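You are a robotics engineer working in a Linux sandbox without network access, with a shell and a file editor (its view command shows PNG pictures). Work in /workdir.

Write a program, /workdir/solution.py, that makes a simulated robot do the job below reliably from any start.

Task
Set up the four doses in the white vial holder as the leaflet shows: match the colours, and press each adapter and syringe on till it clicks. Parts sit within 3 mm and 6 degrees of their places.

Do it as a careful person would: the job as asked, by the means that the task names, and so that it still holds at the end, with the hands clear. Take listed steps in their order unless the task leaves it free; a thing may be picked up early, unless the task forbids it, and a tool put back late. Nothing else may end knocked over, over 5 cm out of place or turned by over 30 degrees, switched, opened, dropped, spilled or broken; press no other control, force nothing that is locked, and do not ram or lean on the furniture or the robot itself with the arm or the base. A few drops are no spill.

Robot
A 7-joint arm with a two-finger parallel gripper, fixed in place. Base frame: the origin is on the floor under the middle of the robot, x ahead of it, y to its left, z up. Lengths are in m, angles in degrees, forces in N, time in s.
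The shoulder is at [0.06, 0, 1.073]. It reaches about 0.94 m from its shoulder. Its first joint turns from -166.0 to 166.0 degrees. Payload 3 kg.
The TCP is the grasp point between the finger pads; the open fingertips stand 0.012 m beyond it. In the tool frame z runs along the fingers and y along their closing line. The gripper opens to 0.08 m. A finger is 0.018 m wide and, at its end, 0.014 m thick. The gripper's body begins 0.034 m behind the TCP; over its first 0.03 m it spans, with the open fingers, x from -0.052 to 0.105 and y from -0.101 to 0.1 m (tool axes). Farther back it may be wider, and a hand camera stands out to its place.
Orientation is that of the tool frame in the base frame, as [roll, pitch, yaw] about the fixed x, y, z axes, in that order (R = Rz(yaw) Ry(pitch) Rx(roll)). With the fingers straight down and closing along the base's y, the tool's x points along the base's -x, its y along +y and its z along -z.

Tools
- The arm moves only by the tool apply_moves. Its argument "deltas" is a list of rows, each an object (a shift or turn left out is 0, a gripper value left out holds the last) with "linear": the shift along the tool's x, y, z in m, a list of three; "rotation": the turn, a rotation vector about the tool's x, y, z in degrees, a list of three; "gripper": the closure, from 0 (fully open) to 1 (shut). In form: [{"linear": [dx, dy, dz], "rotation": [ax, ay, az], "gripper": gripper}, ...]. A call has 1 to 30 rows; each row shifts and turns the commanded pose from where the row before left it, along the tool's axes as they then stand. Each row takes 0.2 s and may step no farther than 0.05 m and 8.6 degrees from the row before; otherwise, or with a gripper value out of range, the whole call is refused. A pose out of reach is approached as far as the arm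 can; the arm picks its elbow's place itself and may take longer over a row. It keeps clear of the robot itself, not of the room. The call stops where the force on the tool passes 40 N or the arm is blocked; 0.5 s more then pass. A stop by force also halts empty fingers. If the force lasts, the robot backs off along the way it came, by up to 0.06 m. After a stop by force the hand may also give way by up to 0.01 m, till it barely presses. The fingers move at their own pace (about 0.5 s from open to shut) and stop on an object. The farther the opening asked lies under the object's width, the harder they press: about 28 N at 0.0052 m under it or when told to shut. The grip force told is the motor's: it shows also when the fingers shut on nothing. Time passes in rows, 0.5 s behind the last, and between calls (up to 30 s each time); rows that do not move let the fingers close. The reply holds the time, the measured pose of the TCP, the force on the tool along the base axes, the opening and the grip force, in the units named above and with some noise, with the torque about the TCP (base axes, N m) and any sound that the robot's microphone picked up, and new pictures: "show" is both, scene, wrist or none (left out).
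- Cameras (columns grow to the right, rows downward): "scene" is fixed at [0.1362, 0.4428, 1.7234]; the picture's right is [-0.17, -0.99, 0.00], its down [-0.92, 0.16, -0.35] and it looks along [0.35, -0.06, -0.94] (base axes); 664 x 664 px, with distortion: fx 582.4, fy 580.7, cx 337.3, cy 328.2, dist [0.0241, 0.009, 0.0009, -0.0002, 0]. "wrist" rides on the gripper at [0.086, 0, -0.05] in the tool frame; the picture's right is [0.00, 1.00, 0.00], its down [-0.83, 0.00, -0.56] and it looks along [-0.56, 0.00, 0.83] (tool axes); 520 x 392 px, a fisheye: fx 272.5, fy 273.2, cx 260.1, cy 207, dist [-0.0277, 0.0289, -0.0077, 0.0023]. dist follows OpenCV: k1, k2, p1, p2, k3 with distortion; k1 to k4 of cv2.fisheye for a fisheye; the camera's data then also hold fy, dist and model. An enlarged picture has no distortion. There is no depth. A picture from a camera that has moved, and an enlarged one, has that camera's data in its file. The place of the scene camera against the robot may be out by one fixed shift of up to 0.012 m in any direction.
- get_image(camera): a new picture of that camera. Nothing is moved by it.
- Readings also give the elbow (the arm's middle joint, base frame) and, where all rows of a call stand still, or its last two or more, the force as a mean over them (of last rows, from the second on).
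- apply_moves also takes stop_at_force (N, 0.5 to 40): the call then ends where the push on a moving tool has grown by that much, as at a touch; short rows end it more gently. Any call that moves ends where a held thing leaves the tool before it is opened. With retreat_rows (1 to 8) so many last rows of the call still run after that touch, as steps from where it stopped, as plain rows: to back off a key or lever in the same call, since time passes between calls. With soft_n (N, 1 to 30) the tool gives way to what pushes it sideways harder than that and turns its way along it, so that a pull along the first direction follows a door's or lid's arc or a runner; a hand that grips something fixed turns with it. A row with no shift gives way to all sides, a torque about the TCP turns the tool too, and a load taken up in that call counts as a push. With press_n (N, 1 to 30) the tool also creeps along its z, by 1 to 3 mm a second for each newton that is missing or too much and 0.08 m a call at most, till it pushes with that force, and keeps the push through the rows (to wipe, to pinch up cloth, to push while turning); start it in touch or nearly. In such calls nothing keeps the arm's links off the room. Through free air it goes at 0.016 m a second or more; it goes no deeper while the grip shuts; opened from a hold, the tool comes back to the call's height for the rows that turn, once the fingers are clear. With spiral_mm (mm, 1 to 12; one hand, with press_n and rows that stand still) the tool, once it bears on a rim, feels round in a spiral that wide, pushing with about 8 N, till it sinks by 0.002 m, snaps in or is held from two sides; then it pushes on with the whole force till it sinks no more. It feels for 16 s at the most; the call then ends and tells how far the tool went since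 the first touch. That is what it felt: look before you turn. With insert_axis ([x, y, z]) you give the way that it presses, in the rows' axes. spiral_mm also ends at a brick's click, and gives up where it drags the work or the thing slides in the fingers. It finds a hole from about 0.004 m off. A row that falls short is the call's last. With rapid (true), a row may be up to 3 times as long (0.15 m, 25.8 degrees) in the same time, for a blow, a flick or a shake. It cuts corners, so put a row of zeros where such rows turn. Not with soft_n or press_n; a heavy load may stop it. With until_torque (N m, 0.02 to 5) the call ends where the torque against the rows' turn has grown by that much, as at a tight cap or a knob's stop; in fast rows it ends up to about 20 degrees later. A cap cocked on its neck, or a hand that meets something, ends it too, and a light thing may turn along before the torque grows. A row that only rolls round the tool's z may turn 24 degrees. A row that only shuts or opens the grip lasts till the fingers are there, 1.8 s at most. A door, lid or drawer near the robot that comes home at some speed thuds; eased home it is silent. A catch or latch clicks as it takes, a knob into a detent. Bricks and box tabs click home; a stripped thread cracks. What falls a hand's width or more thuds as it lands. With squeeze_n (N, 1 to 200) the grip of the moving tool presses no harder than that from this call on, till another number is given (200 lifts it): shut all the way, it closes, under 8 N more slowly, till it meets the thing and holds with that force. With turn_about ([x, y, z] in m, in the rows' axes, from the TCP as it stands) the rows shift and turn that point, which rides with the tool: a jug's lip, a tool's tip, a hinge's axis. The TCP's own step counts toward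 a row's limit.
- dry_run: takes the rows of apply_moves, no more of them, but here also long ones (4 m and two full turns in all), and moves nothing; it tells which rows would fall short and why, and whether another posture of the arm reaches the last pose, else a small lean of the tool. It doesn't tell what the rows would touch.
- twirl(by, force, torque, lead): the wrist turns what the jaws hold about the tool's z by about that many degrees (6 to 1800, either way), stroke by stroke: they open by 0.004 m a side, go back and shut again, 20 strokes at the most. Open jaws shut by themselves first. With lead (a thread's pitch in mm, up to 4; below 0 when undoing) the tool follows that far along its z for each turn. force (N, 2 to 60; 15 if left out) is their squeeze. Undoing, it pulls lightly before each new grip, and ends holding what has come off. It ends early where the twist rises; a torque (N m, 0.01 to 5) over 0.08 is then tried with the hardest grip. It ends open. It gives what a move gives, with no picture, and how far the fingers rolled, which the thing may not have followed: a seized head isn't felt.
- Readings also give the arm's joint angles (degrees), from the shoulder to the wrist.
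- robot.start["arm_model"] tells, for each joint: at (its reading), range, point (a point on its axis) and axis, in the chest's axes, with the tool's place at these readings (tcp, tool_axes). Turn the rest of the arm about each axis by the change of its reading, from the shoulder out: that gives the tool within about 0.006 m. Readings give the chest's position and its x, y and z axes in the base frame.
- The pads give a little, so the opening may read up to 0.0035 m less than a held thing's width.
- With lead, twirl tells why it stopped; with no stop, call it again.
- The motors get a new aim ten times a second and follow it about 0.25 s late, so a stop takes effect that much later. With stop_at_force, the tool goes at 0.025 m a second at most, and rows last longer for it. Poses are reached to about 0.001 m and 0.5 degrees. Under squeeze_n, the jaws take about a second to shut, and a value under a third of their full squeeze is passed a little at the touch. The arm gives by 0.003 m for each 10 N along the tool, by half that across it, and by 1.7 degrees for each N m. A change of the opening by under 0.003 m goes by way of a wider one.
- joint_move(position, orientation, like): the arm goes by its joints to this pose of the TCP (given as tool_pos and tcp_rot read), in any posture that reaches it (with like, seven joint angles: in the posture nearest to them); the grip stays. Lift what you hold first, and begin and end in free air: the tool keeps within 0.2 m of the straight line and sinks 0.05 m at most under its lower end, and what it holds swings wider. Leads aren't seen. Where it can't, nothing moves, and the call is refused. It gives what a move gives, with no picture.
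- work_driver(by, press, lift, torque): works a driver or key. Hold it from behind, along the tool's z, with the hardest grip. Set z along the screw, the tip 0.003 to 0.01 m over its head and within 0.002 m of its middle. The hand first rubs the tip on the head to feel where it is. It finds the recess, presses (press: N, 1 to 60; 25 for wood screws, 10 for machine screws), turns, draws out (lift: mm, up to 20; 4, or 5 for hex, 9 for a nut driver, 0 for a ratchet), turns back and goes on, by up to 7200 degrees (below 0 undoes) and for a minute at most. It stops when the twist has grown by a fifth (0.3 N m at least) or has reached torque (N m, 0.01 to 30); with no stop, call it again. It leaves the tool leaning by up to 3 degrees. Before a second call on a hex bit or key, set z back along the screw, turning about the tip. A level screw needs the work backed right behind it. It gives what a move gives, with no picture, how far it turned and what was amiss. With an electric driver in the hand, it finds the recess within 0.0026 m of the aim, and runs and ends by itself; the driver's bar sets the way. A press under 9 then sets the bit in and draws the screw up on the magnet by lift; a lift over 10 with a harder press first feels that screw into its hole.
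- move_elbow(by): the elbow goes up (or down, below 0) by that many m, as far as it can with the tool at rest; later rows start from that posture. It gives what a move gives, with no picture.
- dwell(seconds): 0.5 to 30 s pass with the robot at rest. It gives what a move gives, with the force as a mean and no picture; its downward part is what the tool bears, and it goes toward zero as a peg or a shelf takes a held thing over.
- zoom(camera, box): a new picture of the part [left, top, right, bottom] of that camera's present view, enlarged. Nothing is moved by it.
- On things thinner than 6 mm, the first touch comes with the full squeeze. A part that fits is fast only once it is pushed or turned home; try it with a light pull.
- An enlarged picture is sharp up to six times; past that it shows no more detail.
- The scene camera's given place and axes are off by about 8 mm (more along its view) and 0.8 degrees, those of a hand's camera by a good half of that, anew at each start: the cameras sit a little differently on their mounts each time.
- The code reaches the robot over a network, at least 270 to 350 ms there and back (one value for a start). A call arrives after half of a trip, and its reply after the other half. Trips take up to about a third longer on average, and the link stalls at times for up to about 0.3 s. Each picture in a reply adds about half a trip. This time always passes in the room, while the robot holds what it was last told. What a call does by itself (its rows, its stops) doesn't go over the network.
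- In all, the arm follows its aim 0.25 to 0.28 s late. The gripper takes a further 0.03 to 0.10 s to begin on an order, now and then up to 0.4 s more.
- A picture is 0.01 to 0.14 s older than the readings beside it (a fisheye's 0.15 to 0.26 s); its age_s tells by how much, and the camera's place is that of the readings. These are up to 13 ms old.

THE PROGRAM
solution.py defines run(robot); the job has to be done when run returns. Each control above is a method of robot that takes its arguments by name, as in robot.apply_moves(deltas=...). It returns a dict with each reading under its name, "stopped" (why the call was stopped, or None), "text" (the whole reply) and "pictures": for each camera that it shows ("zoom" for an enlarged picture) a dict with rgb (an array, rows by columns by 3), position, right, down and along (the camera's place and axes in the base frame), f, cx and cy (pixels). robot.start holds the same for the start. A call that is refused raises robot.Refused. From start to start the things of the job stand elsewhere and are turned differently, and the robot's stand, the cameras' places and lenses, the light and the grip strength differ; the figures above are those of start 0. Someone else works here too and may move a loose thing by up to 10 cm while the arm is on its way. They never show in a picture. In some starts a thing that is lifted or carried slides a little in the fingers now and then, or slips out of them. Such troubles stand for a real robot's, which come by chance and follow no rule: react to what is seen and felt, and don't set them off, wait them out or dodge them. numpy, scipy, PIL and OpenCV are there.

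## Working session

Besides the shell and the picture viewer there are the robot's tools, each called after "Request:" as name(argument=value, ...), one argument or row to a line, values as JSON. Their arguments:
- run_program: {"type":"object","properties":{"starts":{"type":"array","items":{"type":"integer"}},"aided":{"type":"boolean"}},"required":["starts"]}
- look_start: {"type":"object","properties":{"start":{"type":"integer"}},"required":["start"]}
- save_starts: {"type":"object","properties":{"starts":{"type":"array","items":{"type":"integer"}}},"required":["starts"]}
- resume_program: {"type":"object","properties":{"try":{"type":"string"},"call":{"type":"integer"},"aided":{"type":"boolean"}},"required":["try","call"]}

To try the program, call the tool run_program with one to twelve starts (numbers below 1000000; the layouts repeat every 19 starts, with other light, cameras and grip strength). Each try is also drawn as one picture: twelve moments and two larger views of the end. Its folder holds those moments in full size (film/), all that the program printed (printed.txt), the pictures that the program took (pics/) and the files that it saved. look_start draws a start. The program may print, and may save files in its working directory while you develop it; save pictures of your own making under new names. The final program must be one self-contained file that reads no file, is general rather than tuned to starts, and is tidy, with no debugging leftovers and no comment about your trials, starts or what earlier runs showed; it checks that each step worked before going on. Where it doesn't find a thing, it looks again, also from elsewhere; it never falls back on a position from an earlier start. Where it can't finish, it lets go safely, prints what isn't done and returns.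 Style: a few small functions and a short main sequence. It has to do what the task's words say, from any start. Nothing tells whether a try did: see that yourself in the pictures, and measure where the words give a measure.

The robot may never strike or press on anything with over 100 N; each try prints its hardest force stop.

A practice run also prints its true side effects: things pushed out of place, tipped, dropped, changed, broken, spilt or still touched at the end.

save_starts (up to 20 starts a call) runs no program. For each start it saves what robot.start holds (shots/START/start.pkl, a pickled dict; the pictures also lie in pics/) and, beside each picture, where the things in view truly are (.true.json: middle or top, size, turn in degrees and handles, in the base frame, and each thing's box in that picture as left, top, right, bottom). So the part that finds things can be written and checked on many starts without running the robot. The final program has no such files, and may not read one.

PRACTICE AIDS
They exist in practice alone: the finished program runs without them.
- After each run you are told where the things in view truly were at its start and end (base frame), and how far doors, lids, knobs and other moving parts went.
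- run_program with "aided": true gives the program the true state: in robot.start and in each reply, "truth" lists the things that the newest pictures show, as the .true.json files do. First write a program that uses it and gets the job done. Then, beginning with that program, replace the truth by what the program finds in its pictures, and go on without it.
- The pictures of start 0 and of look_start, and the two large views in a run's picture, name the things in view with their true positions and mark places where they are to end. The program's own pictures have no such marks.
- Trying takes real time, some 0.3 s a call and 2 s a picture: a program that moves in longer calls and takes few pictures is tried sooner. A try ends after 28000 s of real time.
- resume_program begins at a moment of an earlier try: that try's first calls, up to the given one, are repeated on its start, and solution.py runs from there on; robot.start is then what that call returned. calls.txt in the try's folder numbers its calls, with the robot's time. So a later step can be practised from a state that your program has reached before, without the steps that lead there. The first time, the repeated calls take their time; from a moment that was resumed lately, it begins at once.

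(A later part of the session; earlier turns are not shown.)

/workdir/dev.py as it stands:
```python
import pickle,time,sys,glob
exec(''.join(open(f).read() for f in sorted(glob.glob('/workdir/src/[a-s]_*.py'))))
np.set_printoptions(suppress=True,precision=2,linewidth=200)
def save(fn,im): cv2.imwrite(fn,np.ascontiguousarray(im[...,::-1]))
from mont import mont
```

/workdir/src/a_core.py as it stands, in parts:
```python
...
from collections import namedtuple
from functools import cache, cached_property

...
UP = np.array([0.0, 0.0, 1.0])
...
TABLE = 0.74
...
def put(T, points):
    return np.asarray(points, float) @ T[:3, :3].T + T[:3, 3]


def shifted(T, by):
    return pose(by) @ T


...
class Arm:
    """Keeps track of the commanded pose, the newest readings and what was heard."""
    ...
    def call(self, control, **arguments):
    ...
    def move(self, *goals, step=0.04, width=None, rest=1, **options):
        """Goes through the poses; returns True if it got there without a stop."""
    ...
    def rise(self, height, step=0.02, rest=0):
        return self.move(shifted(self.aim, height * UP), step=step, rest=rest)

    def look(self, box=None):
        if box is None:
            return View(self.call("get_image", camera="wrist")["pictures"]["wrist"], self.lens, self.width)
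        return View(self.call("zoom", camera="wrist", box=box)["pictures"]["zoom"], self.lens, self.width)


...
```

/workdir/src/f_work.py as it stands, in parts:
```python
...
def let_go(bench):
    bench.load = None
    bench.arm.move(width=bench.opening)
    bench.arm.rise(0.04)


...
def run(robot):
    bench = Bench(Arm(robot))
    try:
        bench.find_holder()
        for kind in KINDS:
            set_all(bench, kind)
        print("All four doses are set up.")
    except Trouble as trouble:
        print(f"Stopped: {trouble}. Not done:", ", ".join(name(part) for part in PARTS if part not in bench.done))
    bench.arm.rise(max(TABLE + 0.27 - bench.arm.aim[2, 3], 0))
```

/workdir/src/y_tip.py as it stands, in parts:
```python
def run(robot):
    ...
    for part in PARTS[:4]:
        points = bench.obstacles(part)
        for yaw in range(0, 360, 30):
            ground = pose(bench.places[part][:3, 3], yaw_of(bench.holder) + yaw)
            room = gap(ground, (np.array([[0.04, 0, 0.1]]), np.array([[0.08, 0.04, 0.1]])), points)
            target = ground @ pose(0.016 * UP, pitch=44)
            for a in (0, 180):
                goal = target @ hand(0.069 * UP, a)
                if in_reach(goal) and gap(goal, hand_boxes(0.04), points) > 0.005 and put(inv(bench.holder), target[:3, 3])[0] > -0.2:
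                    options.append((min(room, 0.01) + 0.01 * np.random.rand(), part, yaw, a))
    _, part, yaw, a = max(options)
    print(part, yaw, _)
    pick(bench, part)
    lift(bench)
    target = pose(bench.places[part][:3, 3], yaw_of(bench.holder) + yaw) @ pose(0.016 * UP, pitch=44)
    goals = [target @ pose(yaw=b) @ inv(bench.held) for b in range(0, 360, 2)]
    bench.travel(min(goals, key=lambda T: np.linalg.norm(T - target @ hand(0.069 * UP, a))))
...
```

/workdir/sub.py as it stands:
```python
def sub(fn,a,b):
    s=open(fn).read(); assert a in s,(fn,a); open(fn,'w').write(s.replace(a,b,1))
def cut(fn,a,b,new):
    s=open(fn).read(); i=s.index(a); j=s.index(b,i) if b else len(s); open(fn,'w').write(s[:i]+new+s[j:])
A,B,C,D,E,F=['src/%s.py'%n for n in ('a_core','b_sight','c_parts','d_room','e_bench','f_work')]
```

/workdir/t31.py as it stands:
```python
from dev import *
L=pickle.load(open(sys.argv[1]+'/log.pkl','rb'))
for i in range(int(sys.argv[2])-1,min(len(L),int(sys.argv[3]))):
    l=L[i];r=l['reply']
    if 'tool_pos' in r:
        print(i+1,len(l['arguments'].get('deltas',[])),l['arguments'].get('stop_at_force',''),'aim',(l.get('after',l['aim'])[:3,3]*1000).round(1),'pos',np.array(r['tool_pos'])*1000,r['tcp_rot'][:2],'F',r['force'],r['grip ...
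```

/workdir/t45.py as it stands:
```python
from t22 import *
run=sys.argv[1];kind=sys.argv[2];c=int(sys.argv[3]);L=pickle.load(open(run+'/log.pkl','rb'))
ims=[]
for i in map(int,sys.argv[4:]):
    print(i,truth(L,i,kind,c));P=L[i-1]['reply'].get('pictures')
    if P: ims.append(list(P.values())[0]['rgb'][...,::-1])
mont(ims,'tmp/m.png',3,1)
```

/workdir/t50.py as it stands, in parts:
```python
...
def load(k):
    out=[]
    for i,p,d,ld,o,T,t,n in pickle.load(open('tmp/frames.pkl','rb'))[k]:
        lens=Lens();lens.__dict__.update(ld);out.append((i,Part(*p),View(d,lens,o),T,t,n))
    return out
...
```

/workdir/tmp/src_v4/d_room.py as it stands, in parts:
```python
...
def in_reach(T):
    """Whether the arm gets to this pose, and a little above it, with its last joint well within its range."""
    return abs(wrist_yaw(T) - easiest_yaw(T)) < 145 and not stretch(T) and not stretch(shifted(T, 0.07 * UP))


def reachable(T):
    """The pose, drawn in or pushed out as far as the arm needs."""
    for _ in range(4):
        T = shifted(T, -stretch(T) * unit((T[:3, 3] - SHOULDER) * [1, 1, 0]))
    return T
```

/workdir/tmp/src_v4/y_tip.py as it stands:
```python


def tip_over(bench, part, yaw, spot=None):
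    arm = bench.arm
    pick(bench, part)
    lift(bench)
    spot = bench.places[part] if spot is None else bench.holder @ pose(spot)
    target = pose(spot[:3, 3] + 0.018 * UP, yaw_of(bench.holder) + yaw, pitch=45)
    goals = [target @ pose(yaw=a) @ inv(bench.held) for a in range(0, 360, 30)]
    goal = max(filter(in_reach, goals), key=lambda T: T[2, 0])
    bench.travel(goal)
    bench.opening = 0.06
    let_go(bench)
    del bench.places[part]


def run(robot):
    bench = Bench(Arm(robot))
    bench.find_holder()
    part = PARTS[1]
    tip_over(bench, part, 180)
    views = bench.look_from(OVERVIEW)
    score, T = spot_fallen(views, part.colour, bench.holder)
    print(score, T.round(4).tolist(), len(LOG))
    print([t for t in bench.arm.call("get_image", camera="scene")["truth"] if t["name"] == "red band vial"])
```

```bash
cd /workdir; grep -v "stock" runs/028_start1/notes.txt | cut -c1-170 | tail -22; grep -v "stock" runs/028_start6/notes.txt | cut -c1-220 | tail -16;  python3 t31.py runs/028_start6 35 49; python3 - <<'EOF'
import pickle
for r,i in (('028_start6',40),('028_start6',43),('028_start3',36)):
    L=pickle.load(open('/workdir/runs/%s/log.pkl'%r,'rb'))
    print(L[i-1]['reply']['text'][:700])
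EOF
```

```text
[34]   weight [-0.18, 0.08, -0.45]
[35]   held 0.0191 1.0000 [0. 0. 0.] tilt 0.0 yaw -0.0 [0. 0. 0.]
[38] NOTE tipped
[38] TROUBLE vial 1 it was not found standing
[54]   fallen 0.8822 [310.8 463.6 761. ] [-707.8 -706.4    0. ]
[54] stand up 0.0323 45
[57]   hover 0.8000 [ 3.2 -0.8  0. ] -3.5306
[63]   carry 90 0.0085
[65]   held 0.0194 0.8000 [ 4.7 -0.1 -1.3] tilt -4.9 yaw -0.0 [ 4.  0. 13.]
[68]   over [-0.7  0.8]
[70]   held 0.0194 0.7800 [0.4 0.3 0.1] tilt -0.8 yaw 0.0 [ 4.  0. 13.]
[70]   pressed [ 0.2 -0.5  1.1] 0.8000 []
[87] pick vial 1 -90 0 0 0.0405
[89]   hover 0.9889 [-0.8  0.1  0.4] 0.7000
[96]   held 0.0192 0.9900 [ 0.4  0.1 -0.4] tilt -0.9 yaw -0.0 [0. 0. 0.]
[97]   weight [-0.1, -0.18, -0.3]
[98]   held 0.0192 1.0000 [-0.  -0.1 -0. ] tilt 0.0 yaw -0.0 [0. 0. 0.]
[98]   carry -90 0.0322
[100]   held 0.0192 1.0000 [ 0.1 -0.  -0. ] tilt -0.1 yaw -0.0 [0. 0. 0.]
[103]   over [ 0.4 -0.3]
[105]   held 0.0192 0.9700 [ 0.3  0.1 -0. ] tilt -0.3 yaw -0.0 [0. 0. 0.]
[105]   pressed [ 0.3  0.3 -0.3] 0.5000 []
[24] holder [386.6 471.8 740. ] -44.9346 0.0001 [ 4.6 -1.   2.4 -1.4  6.7  0.7] 1.0008
[24] pick vial 0 -10 0 0 0.0426
[26]   hover 0.9333 [ 0.8 -0.2  0.5] 0.7000
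[33]   held 0.0195 0.9400 [ 0.9  0.5 -0.4] tilt -0.6 yaw -0.0 [0. 0. 0.]
[34]   weight [-0.25, -0.04, -0.39]
[35]   held 0.0195 0.9200 [0.  0.1 0. ] tilt -0.0 yaw 0.0 [0. 0. 0.]
[38] NOTE tipped
[38] TROUBLE vial 0 it was not found standing
[40] TROUBLE vial 0 the arm was stopped on its way
[42] TROUBLE vial 0 the arm was stopped on its way
[44] TROUBLE vial 0 the arm was stopped on its way
[46] TROUBLE vial 0 the arm was stopped on its way
[48] TROUBLE vial 0 the arm was stopped on its way
36 23  aim [206.  369.7 807.1] pos [206.2 369.8 808.1] [-179.9, 43.6] F [-0.2, 0.3, -0.4] 0.0195 26.0  
37 1  aim [206.  369.7 807.1] pos [206.1 369.9 808.1] [-179.9, 43.6] F [0.0, -1.6, 0.8] 0.0505 0.0  
38 3  aim [206.  369.7 847.1] pos [205.7 370.4 848.9] [-179.9, 43.6] F [-0.1, -0.4, -0.3] 0.0505 0.1  
39 3  aim [206.  369.7 887.1] pos [206.7 370.2 888.3] [-179.9, 43.6] F [0.1, -0.1, 0.0] 0.0505 0.1  
40 18  aim [206.7 370.3 927.6] pos [206.7 370.3 927.6] [180.0, 43.7] F [-0.3, 0.4, 0.0] 0.0798 0.0  
41 3  aim [206.7 370.2 927.6] pos [206.7 370.2 927.6] [180.0, 43.7] F [0.4, 0.0, -0.1] 0.0798 0.0  
42 17  aim [206.7 370.2 927.6] pos [206.7 370.2 927.6] [180.0, 43.7] F [1.0, 0.5, -0.3] 0.0798 0.0  
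43 3  aim [206.7 370.  928.5] pos [206.7 370.  928.5] [180.0, 43.7] F [0.0, -0.9, 0.1] 0.0798 0.0  
44 17  aim [206.7 370.  928.5] pos [206.7 370.  928.5] [180.0, 43.7] F [0.0, 0.7, 0.6] 0.0798 0.1  
45 3  aim [206.7 370.  928.5] pos [206.7 370.  928.5] [180.0, 43.7] F [0.8, -0.1, 1.2] 0.0798 0.0  
46 17  aim [206.7 370.  928.5] pos [206.7 370.  928.5] [180.0, 43.7] F [-0.4, 0.0, -0.3] 0.0798 0.0  
47 3  aim [206.7 370.  928.5] pos [206.7 370.  928.5] [180.0, 43.7] F [0.0, -0.4, 0.3] 0.0798 0.0  
48 17  aim [206.7 370.  928.5] pos [206.7 370.  928.5] [180.0, 43.7] F [-0.7, 0.0, 0.0] 0.0798 0.0  
49 3  aim [206.7 370.  928.5] pos [206.7 370.  928.5] [180.0, 43.7] F [-0.5, 0.6, 0.2] 0.0798 0.1  
time: 110.9
tool_pos: [0.2067, 0.3703, 0.9276]
tcp_rot: [180.0, 43.7, -165.0]
force: [-0.3, 0.4, 0.0]
moment: [-0.01, 0.02, 0.01]
grip_width: 0.0798
grasp_force: 0.0
joint angles: [-17.5, 95.5, 96.2, 163.3, -123.9, 122.5, 117.2]
elbow: [0.3825, -0.0141, 1.0515]
out of reach, approached as far as the arm can: row 2 (row 2: the arm would meet the robot's body; short by 0.037 m and 0.0 degrees)
joints allow a turn about the tool's z of: [0.0, 0.0]
chest position: [0.0001, -0.0002, 1.0729]
chest axes: [[1.0, 0.0, 0.0], [0.0, 1.0, 0.0], [0.0, 0.0, 1.0]]
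time: 114.1
tool_pos: [0.2067, 0.37, 0.9285]
tcp_rot: [180.0, 43.7, -165.0]
force: [0.0, -0.9, 0.1]
moment: [0.03, 0.0, 0.01]
grip_width: 0.0798
grasp_force: 0.0
joint angles: [-17.4, 95.5, 96.4, 163.3, -123.7, 122.6, 117.1]
elbow: [0.3844, -0.0158, 1.0528]
out of reach, approached as far as the arm can: row 1 (row 1: the arm would meet the robot's body; short by 0.012 m and 0.0 degrees)
joints allow a turn about the tool's z of: [0.0, 0.0]
chest position: [0.0001, -0.0002, 1.0729]
chest axes: [[1.0, 0.0, 0.0], [0.0, 1.0, 0.0], [0.0, 0.0, 1.0]]
time: 101.5
tool_pos: [0.097, 0.4109, 0.8194]
tcp_rot: [-179.2, 43.1, -161.5]
force: [0.9, -0.4, -1.0]
moment: [-0.01, 0.06, 0.02]
grip_width: 0.0188
grasp_force: 31.2
joint angles: [138.4, 41.3, -25.3, 129.2, 126.5, -32.8, -30.0]
elbow: [-0.1162, 0.1976, 1.2602]
out of reach, approached as far as the arm can: row 20 (row 20: the arm would meet the robot's body; short by 0.001 m and 3.0 degrees)
joints allow a turn about the tool's z of: [0.0, -180.0]
chest position: [-0.0, -0.0001, 1.0731]
chest axes: [[1.0, 0.0, -0.0001], [0.0, 1.0, 0.0001], [0.0001, -0.0001, 1.0]]
```

```bash
cd /workdir; cat > e14.py <<'EOF'
from sub import *
sub(A,'''    def look(self, box=None):''','''    def withdraw(self):
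        """Rises clear of the things; if the arm's posture bars that, it goes by its joints to where it began."""
        if not self.move(reachable(shifted(self.aim, max(TABLE + 0.27 - self.aim[2, 3], 0) * UP)), rest=0):
            start = self.robot.start
            self.call("joint_move", position=start["tool_pos"], orientation=start["tcp_rot"], like=start["joint angles"])
            self.aim = self.pose

    def look(self, box=None):''')
EOF
python3 e14.py
cat > src/y_exp.py <<'EOF'


def run(robot):
    arm = Arm(robot)
    print(robot.start.keys())
    r = arm.call("joint_move", position=[0.139, 0.3793, 1.0588], orientation=[-180.0, 0.0, 180.0], like=[78.1, -27.5, 0.2, 148.3, 0.1, 59.2, 78.2])
    print(r["text"])
EOF
./build.sh src/y_exp.py src/z_dev.py; python3 - <<'EOF'
import pickle,glob
for s in range(19):
    try:
        d=pickle.load(open('/workdir/shots/%d/start.pkl'%s,'rb')); print(s,d['tool_pos'],d['tcp_rot'],d['joint angles'])
    except Exception as e: print(s,e)
EOF
```

```text
0 [0.139, 0.3793, 1.0588] [-180.0, 0.0, 180.0] [78.1, -27.5, 0.2, 148.3, 0.1, 59.2, 78.2]
1 [0.1429, 0.3983, 1.0912] [-180.0, 0.0, -180.0] [76.9, -25.6, 1.3, 141.8, 0.6, 63.8, 77.8]
2 [0.1847, 0.4037, 1.0639] [-180.0, 0.0, 180.0] [71.5, -21.2, 1.2, 142.1, 0.5, 59.1, 72.4]
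3 [0.3676, 0.2146, 1.102] [180.0, 0.0, -180.0] [36.1, -32.2, -1.0, 145.3, -0.6, 66.9, 35.4]
4 [0.4192, 0.2094, 1.0779] [-180.0, 0.0, -180.0] [29.0, -23.3, 1.1, 141.8, 0.5, 61.5, 29.8]
5 [0.043, 0.3807, 1.048] [-180.0, 0.0, 180.0] [67.3, -30.6, 24.1, 150.0, 14.0, 59.2, 81.1]
6 [0.0469, 0.5072, 1.0786] [180.0, 0.0, -180.0] [59.5, -8.4, 30.8, 125.7, 4.8, 61.6, 87.8]
7 [0.3877, 0.0648, 1.0714] [-180.0, 0.0, -180.0] [18.3, -39.5, -6.6, 154.8, -4.6, 64.6, 15.2]
8 [0.439, 0.2066, 1.0268] [180.0, 0.0, -179.9] [27.3, -16.8, 1.3, 143.9, 0.5, 52.9, 28.2]
9 [0.3151, 0.4404, 1.0549] [-180.0, 0.0, -180.0] [58.0, -5.5, 1.9, 127.5, 0.2, 58.0, 59.8]
10 [0.3557, 0.4323, 1.0513] [-180.0, 0.0, -180.0] [55.6, -2.8, 0.1, 125.0, 0.0, 57.8, 55.6]
11 [0.0284, 0.498, 1.0283] [-180.0, 0.0, -180.0] [63.1, -6.3, 30.1, 131.6, 3.9, 53.9, 90.7]
12 [0.1212, 0.5242, 1.0784] [179.9, 0.0, -180.0] [80.7, -3.7, 2.5, 121.8, 0.2, 61.8, 83.2]
13 [0.3969, 0.3432, 1.0365] [-180.0, 0.0, -180.0] [45.4, -9.1, 0.1, 134.3, 0.0, 54.7, 45.5]
14 [0.4098, 0.0577, 1.0301] [-180.0, 0.0, -180.0] [7.8, -32.0, 1.5, 156.2, 1.0, 55.8, 8.5]
15 [0.3508, 0.3352, 1.0784] [180.0, 0.0, 180.0] [49.0, -18.2, 0.1, 137.1, 0.0, 61.1, 49.0]
16 [0.4599, 0.3092, 1.0787] [180.0, 0.0, 180.0] [37.7, -7.4, 0.0, 126.0, 0.0, 61.4, 37.7]
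17 [0.2312, 0.4355, 1.0146] [180.0, 0.0, -180.0] [68.0, -9.5, 0.5, 138.4, 0.1, 51.1, 68.5]
18 [0.4072, 0.264, 1.0305] [-180.0, 0.0, 180.0] [37.1, -16.4, 0.1, 142.8, 0.0, 53.6, 37.2]
```

Request:
resume_program(
  try="028_start6",
  call=41,
)

```text
start 6: the program ran to its end; ended at 115 s after 1 calls; force stops 0; side effects: none; picture: runs/029_start6/film.png
truly, at the start (base frame, m): neck plate middle [0.526, 0.537, 0.746], turned -43.0 degrees; blue band vial middle [0.253, 0.382, 0.775], turned -90.0 degrees; red band vial middle [0.31, 0.741, 0.775], turned 144.0 degrees; green band vial middle [0.214, 0.608, 0.775], turned -141.0 degrees; yellow band vial middle [0.357, 0.284, 0.775], turned -97.0 degrees; blue vial adapter middle [0.221, 0.53, 0.757], turned -73.0 degrees; blue band syringe middle [0.566, 0.381, 0.811], turned -44.0 degrees; red vial adapter middle [0.312, 0.431, 0.757], turned -29.0 degrees; red band syringe middle [0.49, 0.301, 0.811], turned -44.0 degrees; green vial adapter middle [0.143, 0.529, 0.757], turned -87.0 degrees; green band syringe middle [0.529, 0.341, 0.811], turned -44.0 degrees; yellow vial adapter middle [0.183, 0.455, 0.757], turned 109.0 degrees; yellow band syringe middle [0.45, 0.26, 0.811], turned -44.0 degrees; red tape gun middle [0.097, 0.732, 0.769], turned 55.0 degrees
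truly, at the end (base frame, m): neck plate middle [0.526, 0.537, 0.746], turned -43.0 degrees; blue band vial middle [0.212, 0.363, 0.761], turned 110.0 degrees; red band vial middle [0.31, 0.741, 0.775], turned 144.0 degrees; green band vial middle [0.214, 0.608, 0.775], turned -141.0 degrees; yellow band vial middle [0.357, 0.284, 0.775], turned -97.0 degrees; blue vial adapter middle [0.221, 0.53, 0.757], turned -73.0 degrees; blue band syringe middle [0.566, 0.381, 0.811], turned -44.0 degrees; red vial adapter middle [0.312, 0.431, 0.757], turned -29.0 degrees; red band syringe middle [0.49, 0.301, 0.811], turned -44.0 degrees; green vial adapter middle [0.143, 0.529, 0.757], turned -87.0 degrees; green band syringe middle [0.529, 0.341, 0.811], turned -44.0 degrees; yellow vial adapter middle [0.183, 0.455, 0.757], turned 109.0 degrees; yellow band syringe middle [0.45, 0.26, 0.811], turned -44.0 degrees
truly, parts that move: left spill locker door turns from 0 (shut) to 105 (open) degrees: 0 at the start, 0 to 0 on the way, 0 at the end
dict_keys(['stopped', 'text', 'time', 'tool_pos', 'tcp_rot', 'force', 'moment', 'grip_width', 'grasp_force', 'joint angles', 'elbow', 'out of reach, approached as far as the arm can', "joints allow a turn about the tool's z of", 'chest position', 'chest axes', 'pictures', 'arm_model'])
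time: 115.1
tool_pos: [0.139, 0.3795, 1.0587]
tcp_rot: [179.8, 0.1, -180.0]
force: [0.0, 0.0, 0.3]
moment: [0.02, -0.03, 0.0]
grip_width: 0.0803
grasp_force: 0.0
joint angles: [76.5, -27.6, 1.6, 148.4, 0.8, 59.0, 77.5]
elbow: [0.0383, -0.0707, 1.3928]
chest position: [0.0001, -0.0001, 1.0729]
chest axes: [[1.0, 0.0, 0.0001], [0.0, 1.0, -0.0001], [-0.0001, 0.0001, 1.0]]
```

```bash
cd /workdir; cat > e15.py <<'EOF'
from sub import *
sub(A,'''            self.call("joint_move", position=start["tool_pos"], orientation=start["tcp_rot"], like=start["joint angles"])
''','''            with suppress(Trouble):
                self.call("joint_move", position=start["tool_pos"], orientation=start["tcp_rot"], like=start["joint angles"])
''')
sub(A,'from functools','from contextlib import suppress\nfrom functools')
sub(F,'''    bench.load = None
    arm.rise(0.04)
''','''    bench.load = None
    arm.rise(0.04)
    arm.withdraw()
''')
sub(F,'''    bench.arm.rise(max(TABLE + 0.27 - bench.arm.aim[2, 3], 0))''','''    bench.arm.withdraw()''')
sub('src/y_tip.py','if in_reach(goal) and','if in_reach(goal) and np.hypot(*put(goal, (0, 0, -0.21))[:2]) > 0.48 and')
EOF
python3 e15.py; ./build.sh src/y_tip.py src/z_dev.py
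```

```text
(no output)
```

Request:
run_program(
  starts=[3,6,9,13,16],
  aided=true,
)

```text
start 3: the program ran to its end; ended at 435 s after 132 calls; force stops 0; side effects: none; picture: runs/030_start3/film.png
truly, at the start (base frame, m): neck plate middle [0.46, 0.521, 0.746], turned -28.0 degrees; blue band vial middle [0.294, 0.405, 0.775], turned 176.0 degrees; red band vial middle [0.144, 0.425, 0.775], turned -141.0 degrees; green band vial middle [0.221, 0.651, 0.775], turned 131.0 degrees; yellow band vial middle [0.146, 0.584, 0.775], turned 109.0 degrees; blue vial adapter middle [0.215, 0.465, 0.757], turned -80.0 degrees; blue band syringe middle [0.56, 0.322, 0.811], turned -45.0 degrees; red vial adapter middle [0.291, 0.26, 0.757], turned 121.0 degrees; red band syringe middle [0.483, 0.243, 0.811], turned -45.0 degrees; green vial adapter middle [0.303, 0.614, 0.757], turned 120.0 degrees; green band syringe middle [0.522, 0.283, 0.811], turned -45.0 degrees; yellow vial adapter middle [0.173, 0.354, 0.757], turned 31.0 degrees; yellow band syringe middle [0.441, 0.203, 0.811], turned -45.0 degrees; syringe stand middle [0.501, 0.263, 0.76], turned -45.0 degrees
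truly, at the end (base frame, m): neck plate middle [0.46, 0.521, 0.746], turned -28.0 degrees; blue band vial middle [0.294, 0.405, 0.775], turned 176.0 degrees; red band vial middle [0.163, 0.469, 0.761], turned 161.0 degrees; green band vial middle [0.221, 0.651, 0.775], turned 131.0 degrees; yellow band vial middle [0.146, 0.584, 0.775], turned 109.0 degrees; blue vial adapter middle [0.215, 0.465, 0.757], turned -80.0 degrees; blue band syringe middle [0.56, 0.322, 0.811], turned -45.0 degrees; red vial adapter middle [0.291, 0.26, 0.757], turned 121.0 degrees; red band syringe middle [0.483, 0.243, 0.811], turned -45.0 degrees; green vial adapter middle [0.303, 0.614, 0.757], turned 120.0 degrees; green band syringe middle [0.522, 0.283, 0.811], turned -45.0 degrees; yellow vial adapter middle [0.173, 0.354, 0.757], turned 31.0 degrees; yellow band syringe middle [0.441, 0.203, 0.811], turned -45.0 degrees; dose leaflet middle [0.529, 0.749, 0.873], turned -39.0 degrees
truly, parts that move: left spill locker door turns from 0 (shut) to 105 (open) degrees: 0 at the start, 0 to 0 on the way, 0 at the end
Part(kind='vial', colour=1) 120 0.014380130956413047
Trouble with the vial of dose 2: it was not found standing.
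Trouble with the vial of dose 2: it has fallen where the hand has no room.
Trouble with the vial of dose 2: it is no longer where it was seen.
Trouble with the vial of dose 2: it is no longer where it was seen.
Trouble with the vial of dose 2: it is no longer where it was seen.
Trouble with the vial of dose 2: it is no longer where it was seen.
the vial of dose 2 could not be set

start 6: the program ran to its end; ended at 408 s after 123 calls; force stops 0; side effects: none; picture: runs/030_start6/film.png
truly, at the start (base frame, m): neck plate middle [0.526, 0.537, 0.746], turned -43.0 degrees; blue band vial middle [0.253, 0.382, 0.775], turned -90.0 degrees; red band vial middle [0.31, 0.741, 0.775], turned 144.0 degrees; green band vial middle [0.214, 0.608, 0.775], turned -141.0 degrees; yellow band vial middle [0.357, 0.284, 0.775], turned -97.0 degrees; blue vial adapter middle [0.221, 0.53, 0.757], turned -73.0 degrees; blue band syringe middle [0.566, 0.381, 0.811], turned -44.0 degrees; red vial adapter middle [0.312, 0.431, 0.757], turned -29.0 degrees; red band syringe middle [0.49, 0.301, 0.811], turned -44.0 degrees; green vial adapter middle [0.143, 0.529, 0.757], turned -87.0 degrees; green band syringe middle [0.529, 0.341, 0.811], turned -44.0 degrees; yellow vial adapter middle [0.183, 0.455, 0.757], turned 109.0 degrees; yellow band syringe middle [0.45, 0.26, 0.811], turned -44.0 degrees; red tape gun middle [0.097, 0.732, 0.769], turned 55.0 degrees
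truly, at the end (base frame, m): neck plate middle [0.526, 0.537, 0.746], turned -43.0 degrees; blue band vial middle [0.253, 0.382, 0.775], turned -90.0 degrees; red band vial middle [0.31, 0.741, 0.775], turned 144.0 degrees; green band vial middle [0.214, 0.608, 0.775], turned -141.0 degrees; yellow band vial middle [0.341, 0.329, 0.761], turned 18.0 degrees; blue vial adapter middle [0.221, 0.53, 0.757], turned -73.0 degrees; blue band syringe middle [0.566, 0.381, 0.811], turned -44.0 degrees; red vial adapter middle [0.312, 0.431, 0.757], turned -29.0 degrees; red band syringe middle [0.49, 0.301, 0.811], turned -44.0 degrees; green vial adapter middle [0.143, 0.529, 0.757], turned -87.0 degrees; green band syringe middle [0.529, 0.341, 0.811], turned -44.0 degrees; yellow vial adapter middle [0.183, 0.455, 0.757], turned 109.0 degrees; yellow band syringe middle [0.45, 0.26, 0.811], turned -44.0 degrees; red tape gun middle [0.097, 0.732, 0.769], turned 55.0 degrees
truly, parts that move: left spill locker door turns from 0 (shut) to 105 (open) degrees: 0 at the start, 0 to 0 on the way, 0 at the end
Part(kind='vial', colour=3) 150 0.011006951563471859
Trouble with the vial of dose 4: it was not found standing.
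Trouble with the vial of dose 4: it has fallen where the hand has no room.
Trouble with the vial of dose 4: it has fallen where the hand has no room.
Trouble with the vial of dose 4: it is no longer where it was seen.
Trouble with the vial of dose 4: it has fallen where the hand has no room.
Trouble with the vial of dose 4: it has fallen where the hand has no room.
the vial of dose 4 could not be set

start 9: the program ran to its end; ended at 443 s after 136 calls; force stops 0; side effects: none; picture: runs/030_start9/film.png
truly, at the start (base frame, m): neck plate middle [0.462, 0.482, 0.746], turned -41.0 degrees; blue band vial middle [0.146, 0.517, 0.775], turned 109.0 degrees; red band vial middle [0.141, 0.414, 0.775], turned 81.0 degrees; green band vial middle [0.242, 0.534, 0.775], turned -43.0 degrees; yellow band vial middle [0.225, 0.342, 0.775], turned 54.0 degrees; blue vial adapter middle [0.201, 0.468, 0.757], turned 155.0 degrees; blue band syringe middle [0.591, 0.331, 0.811], turned -41.0 degrees; red vial adapter middle [0.344, 0.335, 0.757], turned 152.0 degrees; red band syringe middle [0.519, 0.247, 0.811], turned -41.0 degrees; green vial adapter middle [0.365, 0.281, 0.757], turned 64.0 degrees; green band syringe middle [0.556, 0.289, 0.811], turned -41.0 degrees; yellow vial adapter middle [0.395, 0.234, 0.757], turned 39.0 degrees; yellow band syringe middle [0.481, 0.204, 0.811], turned -41.0 degrees; syringe stand middle [0.536, 0.267, 0.76], turned -41.0 degrees; dose leaflet middle [0.615, 0.631, 0.873], turned -51.0 degrees; red tape gun middle [0.097, 0.661, 0.769], turned 55.0 degrees
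truly, at the end (base frame, m): neck plate middle [0.462, 0.482, 0.746], turned -41.0 degrees; blue band vial middle [0.146, 0.517, 0.775], turned 109.0 degrees; red band vial middle [0.141, 0.414, 0.775], turned 81.0 degrees; green band vial middle [0.212, 0.57, 0.761], turned 42.0 degrees; yellow band vial middle [0.225, 0.342, 0.775], turned 54.0 degrees; blue vial adapter middle [0.201, 0.468, 0.757], turned 155.0 degrees; blue band syringe middle [0.591, 0.331, 0.811], turned -41.0 degrees; red vial adapter middle [0.344, 0.335, 0.757], turned 152.0 degrees; red band syringe middle [0.519, 0.247, 0.811], turned -41.0 degrees; green vial adapter middle [0.365, 0.281, 0.757], turned 64.0 degrees; green band syringe middle [0.556, 0.289, 0.811], turned -41.0 degrees; yellow vial adapter middle [0.395, 0.234, 0.757], turned 39.0 degrees; yellow band syringe middle [0.481, 0.204, 0.811], turned -41.0 degrees; red tape gun middle [0.097, 0.662, 0.769], turned 55.0 degrees; brown ward carton right top flap middle [-0.025, 0.859, 0.744], turned to -0.0 degrees (shut 90.0, open 0.0); brown ward carton right wall middle [-0.087, 0.797, 0.744], turned to 2.0 degrees (shut 90.0, open 0.0)
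truly, parts that move: left spill locker door turns from 0 (shut) to 105 (open) degrees: 0 at the start, 0 to 0 on the way, 0 at the end; brown ward carton right wall turns from 90 (shut) to 0 (open) degrees: 2 at the start, 2 to 2 on the way, 2 at the end; brown ward carton right bottom flap turns from 90 (shut) to 0 (open) degrees: -0 at the start, -0 to -0 on the way, -0 at the end; brown ward carton right top flap turns from 90 (shut) to 0 (open) degrees: -0 at the start, -0 to -0 on the way, -0 at the end
Part(kind='vial', colour=2) 180 0.018913714214057614
Trouble with the vial of dose 3: it was not found standing.
Trouble with the vial of dose 3: the hand met something on its way down.
Trouble with the vial of dose 3: the hand met something on its way down.
Trouble with the vial of dose 3: it is no longer where it was seen.
Trouble with the vial of dose 3: it is no longer where it was seen.
Trouble with the vial of dose 3: the hand met something on its way down.
the vial of dose 3 could not be set

start 13: the program ran to its end; ended at 343 s after 107 calls; force stops 0; side effects: none; picture: runs/030_start13/film.png
truly, at the start (base frame, m): neck plate middle [0.428, 0.452, 0.746], turned -43.0 degrees; blue band vial middle [0.116, 0.476, 0.775], turned 68.0 degrees; red band vial middle [0.073, 0.417, 0.775], turned 145.0 degrees; green band vial middle [0.263, 0.597, 0.775], turned 19.0 degrees; yellow band vial middle [0.188, 0.316, 0.775], turned 132.0 degrees; blue vial adapter middle [0.147, 0.396, 0.757], turned -102.0 degrees; blue band syringe middle [0.56, 0.288, 0.811], turned -39.0 degrees; red vial adapter middle [0.373, 0.242, 0.757], turned -42.0 degrees; red band syringe middle [0.491, 0.201, 0.811], turned -39.0 degrees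; green vial adapter middle [0.333, 0.303, 0.757], turned -178.0 degrees; green band syringe middle [0.527, 0.245, 0.811], turned -39.0 degrees; yellow vial adapter middle [0.292, 0.166, 0.757], turned -85.0 degrees; yellow band syringe middle [0.455, 0.157, 0.811], turned -39.0 degrees; syringe stand middle [0.507, 0.223, 0.76], turned -39.0 degrees; dose leaflet middle [0.556, 0.558, 0.873], turned -47.0 degrees
truly, at the end (base frame, m): neck plate middle [0.428, 0.452, 0.746], turned -43.0 degrees; blue band vial middle [0.116, 0.476, 0.775], turned 68.0 degrees; red band vial middle [0.073, 0.417, 0.775], turned 145.0 degrees; green band vial middle [0.263, 0.597, 0.775], turned 19.0 degrees; yellow band vial middle [0.417, 0.3, 0.781], turned -41.0 degrees; blue vial adapter middle [0.147, 0.396, 0.757], turned -102.0 degrees; blue band syringe middle [0.56, 0.288, 0.811], turned -39.0 degrees; red vial adapter middle [0.373, 0.242, 0.757], turned -42.0 degrees; red band syringe middle [0.491, 0.201, 0.811], turned -39.0 degrees; green vial adapter middle [0.333, 0.303, 0.757], turned -178.0 degrees; green band syringe middle [0.527, 0.245, 0.811], turned -39.0 degrees; yellow vial adapter middle [0.292, 0.166, 0.757], turned -85.0 degrees; yellow band syringe middle [0.455, 0.157, 0.811], turned -39.0 degrees; syringe stand middle [0.507, 0.223, 0.76], turned -39.0 degrees; dose leaflet middle [0.556, 0.558, 0.873], turned -47.0 degrees
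truly, parts that move: left spill locker door turns from 0 (shut) to 105 (open) degrees: 0 at the start, 0 to 0 on the way, 0 at the end
Part(kind='vial', colour=3) 60 -0.0021619518758550192
Trouble with the vial of dose 4: it was not found standing.
set

start 16: the program crashed; ended at 86 s after 26 calls; force stops 0; side effects: none; picture: runs/030_start16/film.png
truly, at the start (base frame, m): neck plate middle [0.371, 0.565, 0.746], turned -45.0 degrees; blue band vial middle [0.002, 0.483, 0.775], turned 74.0 degrees; red band vial middle [0.069, 0.558, 0.775], turned -19.0 degrees; green band vial middle [0.169, 0.62, 0.775], turned -25.0 degrees; yellow band vial middle [0.144, 0.338, 0.775], turned -105.0 degrees; blue vial adapter middle [0.262, 0.397, 0.757], turned -54.0 degrees; blue band syringe middle [0.51, 0.387, 0.811], turned -42.0 degrees; red vial adapter middle [0.227, 0.465, 0.757], turned -7.0 degrees; red band syringe middle [0.436, 0.305, 0.811], turned -42.0 degrees; green vial adapter middle [0.12, 0.423, 0.757], turned 141.0 degrees; green band syringe middle [0.474, 0.346, 0.811], turned -42.0 degrees; yellow vial adapter middle [0.323, 0.338, 0.757], turned 166.0 degrees; yellow band syringe middle [0.397, 0.263, 0.811], turned -42.0 degrees; syringe stand middle [0.453, 0.325, 0.76], turned -42.0 degrees; left spill locker door middle [0.807, 0.262, 0.925], turned to 0.0 degrees (shut 0.0, open 105.0)
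truly, at the end (base frame, m): neck plate middle [0.371, 0.565, 0.746], turned -45.0 degrees; blue band vial middle [0.002, 0.483, 0.775], turned 74.0 degrees; red band vial middle [0.069, 0.558, 0.775], turned -19.0 degrees; green band vial middle [0.169, 0.62, 0.775], turned -25.0 degrees; yellow band vial middle [0.204, 0.343, 0.775], turned -104.0 degrees; blue vial adapter middle [0.262, 0.397, 0.757], turned -54.0 degrees; blue band syringe middle [0.51, 0.387, 0.811], turned -42.0 degrees; red vial adapter middle [0.227, 0.465, 0.757], turned -7.0 degrees; red band syringe middle [0.436, 0.305, 0.811], turned -42.0 degrees; green vial adapter middle [0.12, 0.423, 0.757], turned 141.0 degrees; green band syringe middle [0.474, 0.346, 0.811], turned -42.0 degrees; yellow vial adapter middle [0.323, 0.338, 0.757], turned 166.0 degrees; yellow band syringe middle [0.397, 0.263, 0.811], turned -42.0 degrees; syringe stand middle [0.453, 0.325, 0.76], turned -42.0 degrees; red tape gun middle [0.026, 0.732, 0.769], turned 55.0 degrees
truly, parts that move: left spill locker door turns from 0 (shut) to 105 (open) degrees: 0 at the start, 0 to 0 on the way, 0 at the end
Part(kind='vial', colour=3) 120 0.0019312648050420992
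Traceback (most recent call last):
  File "solution.py", line 1160, in run
    plain_run(robot)
    ~~~~~~~~~^^^^^^^
  File "solution.py", line 1108, in run
    pick(bench, part)
    ~~~~^^^^^^^^^^^^^
  File "solution.py", line 850, in pick
    raise Trouble("it is no longer where it was seen")
<run_path>.Trouble: it is no longer where it was seen
```

```bash
cd /workdir; for s in 3 6 9; do echo == $s; grep -v "stock" runs/030_start$s/notes.txt | cut -c1-120 | sed -n '/NOTE/,$p' | grep -v TROUBLE; done; python3 t45.py runs/030_start3 vial 1 $(grep hover runs/030_start3/notes.txt | sed -n 2p | sed 's/\[\([0-9]*\)\].*/\1/'); cp tmp/m.png tmp/m1.png;  python3 t45.py runs/030_start6 vial 3 $(grep hover runs/030_start6/notes.txt | sed -n 2p | sed 's/\[\([0-9]*\)\].*/\1/'); cp tmp/m.png tmp/m2.png; python3 t45.py runs/030_start9 vial 2 $(grep hover runs/030_start9/notes.txt | sed -n 2p | sed 's/\[\([0-9]*\)\].*/\1/'); python3 -c "
import cv2,numpy as np
cv2.imwrite('tmp/m.png',np.hstack([cv2.imread('tmp/%s.png'%n)[:,:520] for n in ('m1','m2','m')]))"
```

```text
== 3
[38] NOTE tipped
[54]   fallen 0.7881 [148.6 439.3 761. ] [421.7 906.7   0. ]
[54] stand up -0.0023 -20
[70] pick vial 1 100 40 0 -0.0209
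[73]   hover 0.0667 [2.8 0.1 0. ] 0.1000
[89] pick vial 1 100 40 0 -0.0218
[92]   hover 0.0444 [ 4.1  3.8 -0. ] 0.2000
[108] pick vial 1 90 40 0 -0.0224
[111]   hover 0.0556 [-2.7  0.4  0. ] 0.1000
[127] pick vial 1 100 40 0 -0.0224
[130]   hover 0.0889 [-2.6  2.3 -0. ] 0.1000
== 6
[38] NOTE tipped
[54]   fallen 0.8535 [349.8 296.  761. ] [-260.3  965.5    0. ]
[54] stand up -0.0183 45
[70]   fallen 0.8478 [348.4 297.5 761. ] [-260.3  965.5    0. ]
[70] stand up -0.0159 45
[86] pick vial 3 80 40 0 -0.0192
[89]   hover 0.0778 [-2.7 -2.7  0.1] 0.1000
[105]   fallen 0.8628 [348.4 297.5 761. ] [-260.3  965.5    0. ]
[105] stand up -0.0171 45
[121]   fallen 0.8585 [351.2 297.5 761. ] [-260.3  965.5    0. ]
[121] stand up -0.0183 45
== 9
[38] NOTE tipped
[54]   fallen 0.7443 [231.6 549.4 761. ] [-707.9  706.3    0. ]
[54] stand up 0.0224 45
[56]   hover 0.6111 [ 3.5 -4.4  0. ] -2.3189
[74]   fallen 0.7375 [232.9 551.5 761. ] [-819.8  572.6    0. ]
[74] stand up 0.0122 45
[76]   hover 0.5444 [ 2.2 -6.5  0. ] -11.9407
[94] pick vial 2 -90 0 0 0.0260
[96]   hover 0.1222 [-0.  -5.1  0. ] 0.3000
[112] pick vial 2 -90 0 0 0.0320
[114]   hover 0.1444 [ 0.7  1.4 -0.1] 0.2000
[130]   fallen 0.7263 [231.6 549.4 761. ] [-707.9  706.3    0. ]
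[130] stand up 0.0224 45
[132]   hover 0.6222 [ 3.7 -4.3  0. ] -2.2391
73 {'name': 'red band vial', 'centre': [0.163, 0.469, 0.761], 'size': [0.042, 0.042, 0.069], 'yaw': 161.0, 'tilt': 90, 'foot_top_z': [0.734, 0.788]}
89 {'name': 'yellow band vial', 'centre': [0.341, 0.329, 0.761], 'size': [0.042, 0.042, 0.069], 'yaw': 18.0, 'tilt': 90, 'foot_top_z': [0.735, 0.787]}
56 {'name': 'green band vial', 'centre': [0.212, 0.57, 0.761], 'size': [0.042, 0.042, 0.069], 'yaw': 42.0, 'tilt': 90, 'foot_top_z': [0.735, 0.787]}
```

View /workdir/tmp/m.png

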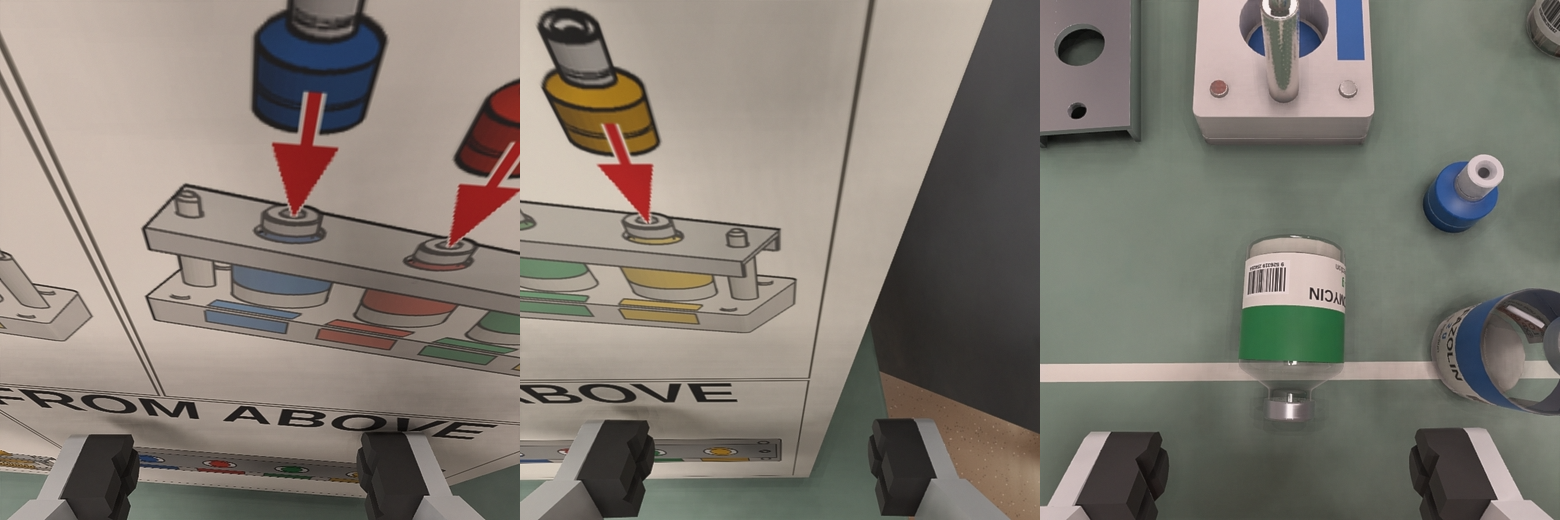

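```bash
cd /workdir; python3 t31.py runs/030_start9 55 61;  python3 t31.py runs/030_start9 75 81; grep "stock vial 2" runs/030_start9/notes.txt;  grep "stock vial 1" runs/030_start3/notes.txt; cat runs/02[23]*/notes.txt | grep -E "^\[2[0-9]\] +stock vial" | sed 's/.*\[\([0-9.]*\),.*/\1/' | sort -n | head -5;  cat runs/02[23]*/notes.txt | grep " pick " | awk '{print $NF}' | sort -n | head -5; python3 - <<'EOF'
import pickle,numpy as np
L=pickle.load(open('/workdir/runs/030_start9/log.pkl','rb'))
print([t for t in L[55]['reply']['truth'] if 'green band vial'==t['name']], L[59]['reply']['tcp_rot'])
EOF
```

```text
55 23  aim [182.4 598.5 824.5] pos [183.3 599.4 825.1] [-179.8, -45.1] F [0.3, -0.1, 0.1] 0.0601 0.1  
57 3  aim [188.  596.1 799.5] pos [188.7 596.2 799.4] [-179.7, -45.0] F [0.3, -0.8, 0.4] 0.034 0.1  
58 2 5 aim [187.9 596.6 794.9] pos [187.9 596.6 794.9] [-179.7, -44.9] F [0.2, -0.3, 0.6] 0.034 0.1 stopped in row 2: the force on the tool changed by as much a 
59 3  aim [187.9 596.6 834.9] pos [187.4 597.3 834.6] [-179.8, -45.0] F [0.8, 0.0, 0.1] 0.034 0.1  
60 5  aim [ 187.9  596.6 1010. ] pos [ 185.3  596.8 1008.3] [-179.8, -44.9] F [1.1, 0.0, -0.7] 0.034 0.0  
61 18  aim [ 323.1  280.1 1040. ] pos [ 322.6  280.8 1039.4] [-179.9, -15.3] F [-0.4, -0.2, 0.2] 0.0798 0.1  
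75 24  aim [175.9 591.3 824.5] pos [176.3 593.  821.1] [179.8, -45.2] F [0.1, -0.2, -0.7] 0.0598 0.0  
77 4  aim [187.6 595.7 799.5] pos [187.5 597.  797.9] [179.8, -45.1] F [-1.3, -0.1, -0.3] 0.0342 0.1  
78 2 5 aim [186.7 596.4 795.2] pos [186.7 596.4 795.2] [179.9, -45.0] F [0.0, 0.2, -0.1] 0.0342 0.1 stopped in row 2: the force on the tool changed by as much a 
79 3  aim [186.7 596.4 835.2] pos [187.2 595.5 835.3] [179.8, -45.0] F [0.6, -0.4, -0.1] 0.0342 0.0  
80 5  aim [ 186.7  596.4 1010. ] pos [ 188.2  597.  1010.2] [179.7, -44.9] F [0.1, 0.0, 0.1] 0.0342 0.0  
81 19  aim [ 259.4  329.5 1040. ] pos [ 258.3  328.7 1040.2] [-179.9, -14.9] F [-0.1, 0.1, -0.6] 0.0798 0.0  
[24]   stock vial 2 [0.87, 0.22, 0.21]
[54]   stock vial 2 [0.37, 0.26, 0.24]
[74]   stock vial 2 [0.43, 0.26, 0.34]
[94]   stock vial 2 [0.5, 0.38, 0.34]
[112]   stock vial 2 [0.47, 0.59, 0.39]
[130]   stock vial 2 [0.38, 0.3, 0.3]
[24]   stock vial 1 [0.84, 0.67, 0.4]
[54]   stock vial 1 [0.42, 0.26, 0.33]
[70]   stock vial 1 [0.51, 0.39, 0.26]
[89]   stock vial 1 [0.57, 0.31, 0.39]
[108]   stock vial 1 [0.56, 0.44, 0.33]
[127]   stock vial 1 [0.52, 0.34, 0.34]
0.7
0.71
0.73
0.74
0.74
0.0020
0.0020
0.0020
0.0021
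0.0022
[{'name': 'green band vial', 'centre': [0.212, 0.57, 0.761], 'size': [0.042, 0.042, 0.069], 'yaw': 42.0, 'tilt': 90, 'foot_top_z': [0.735, 0.787]}] [-179.8, -44.9, -47.2]
```

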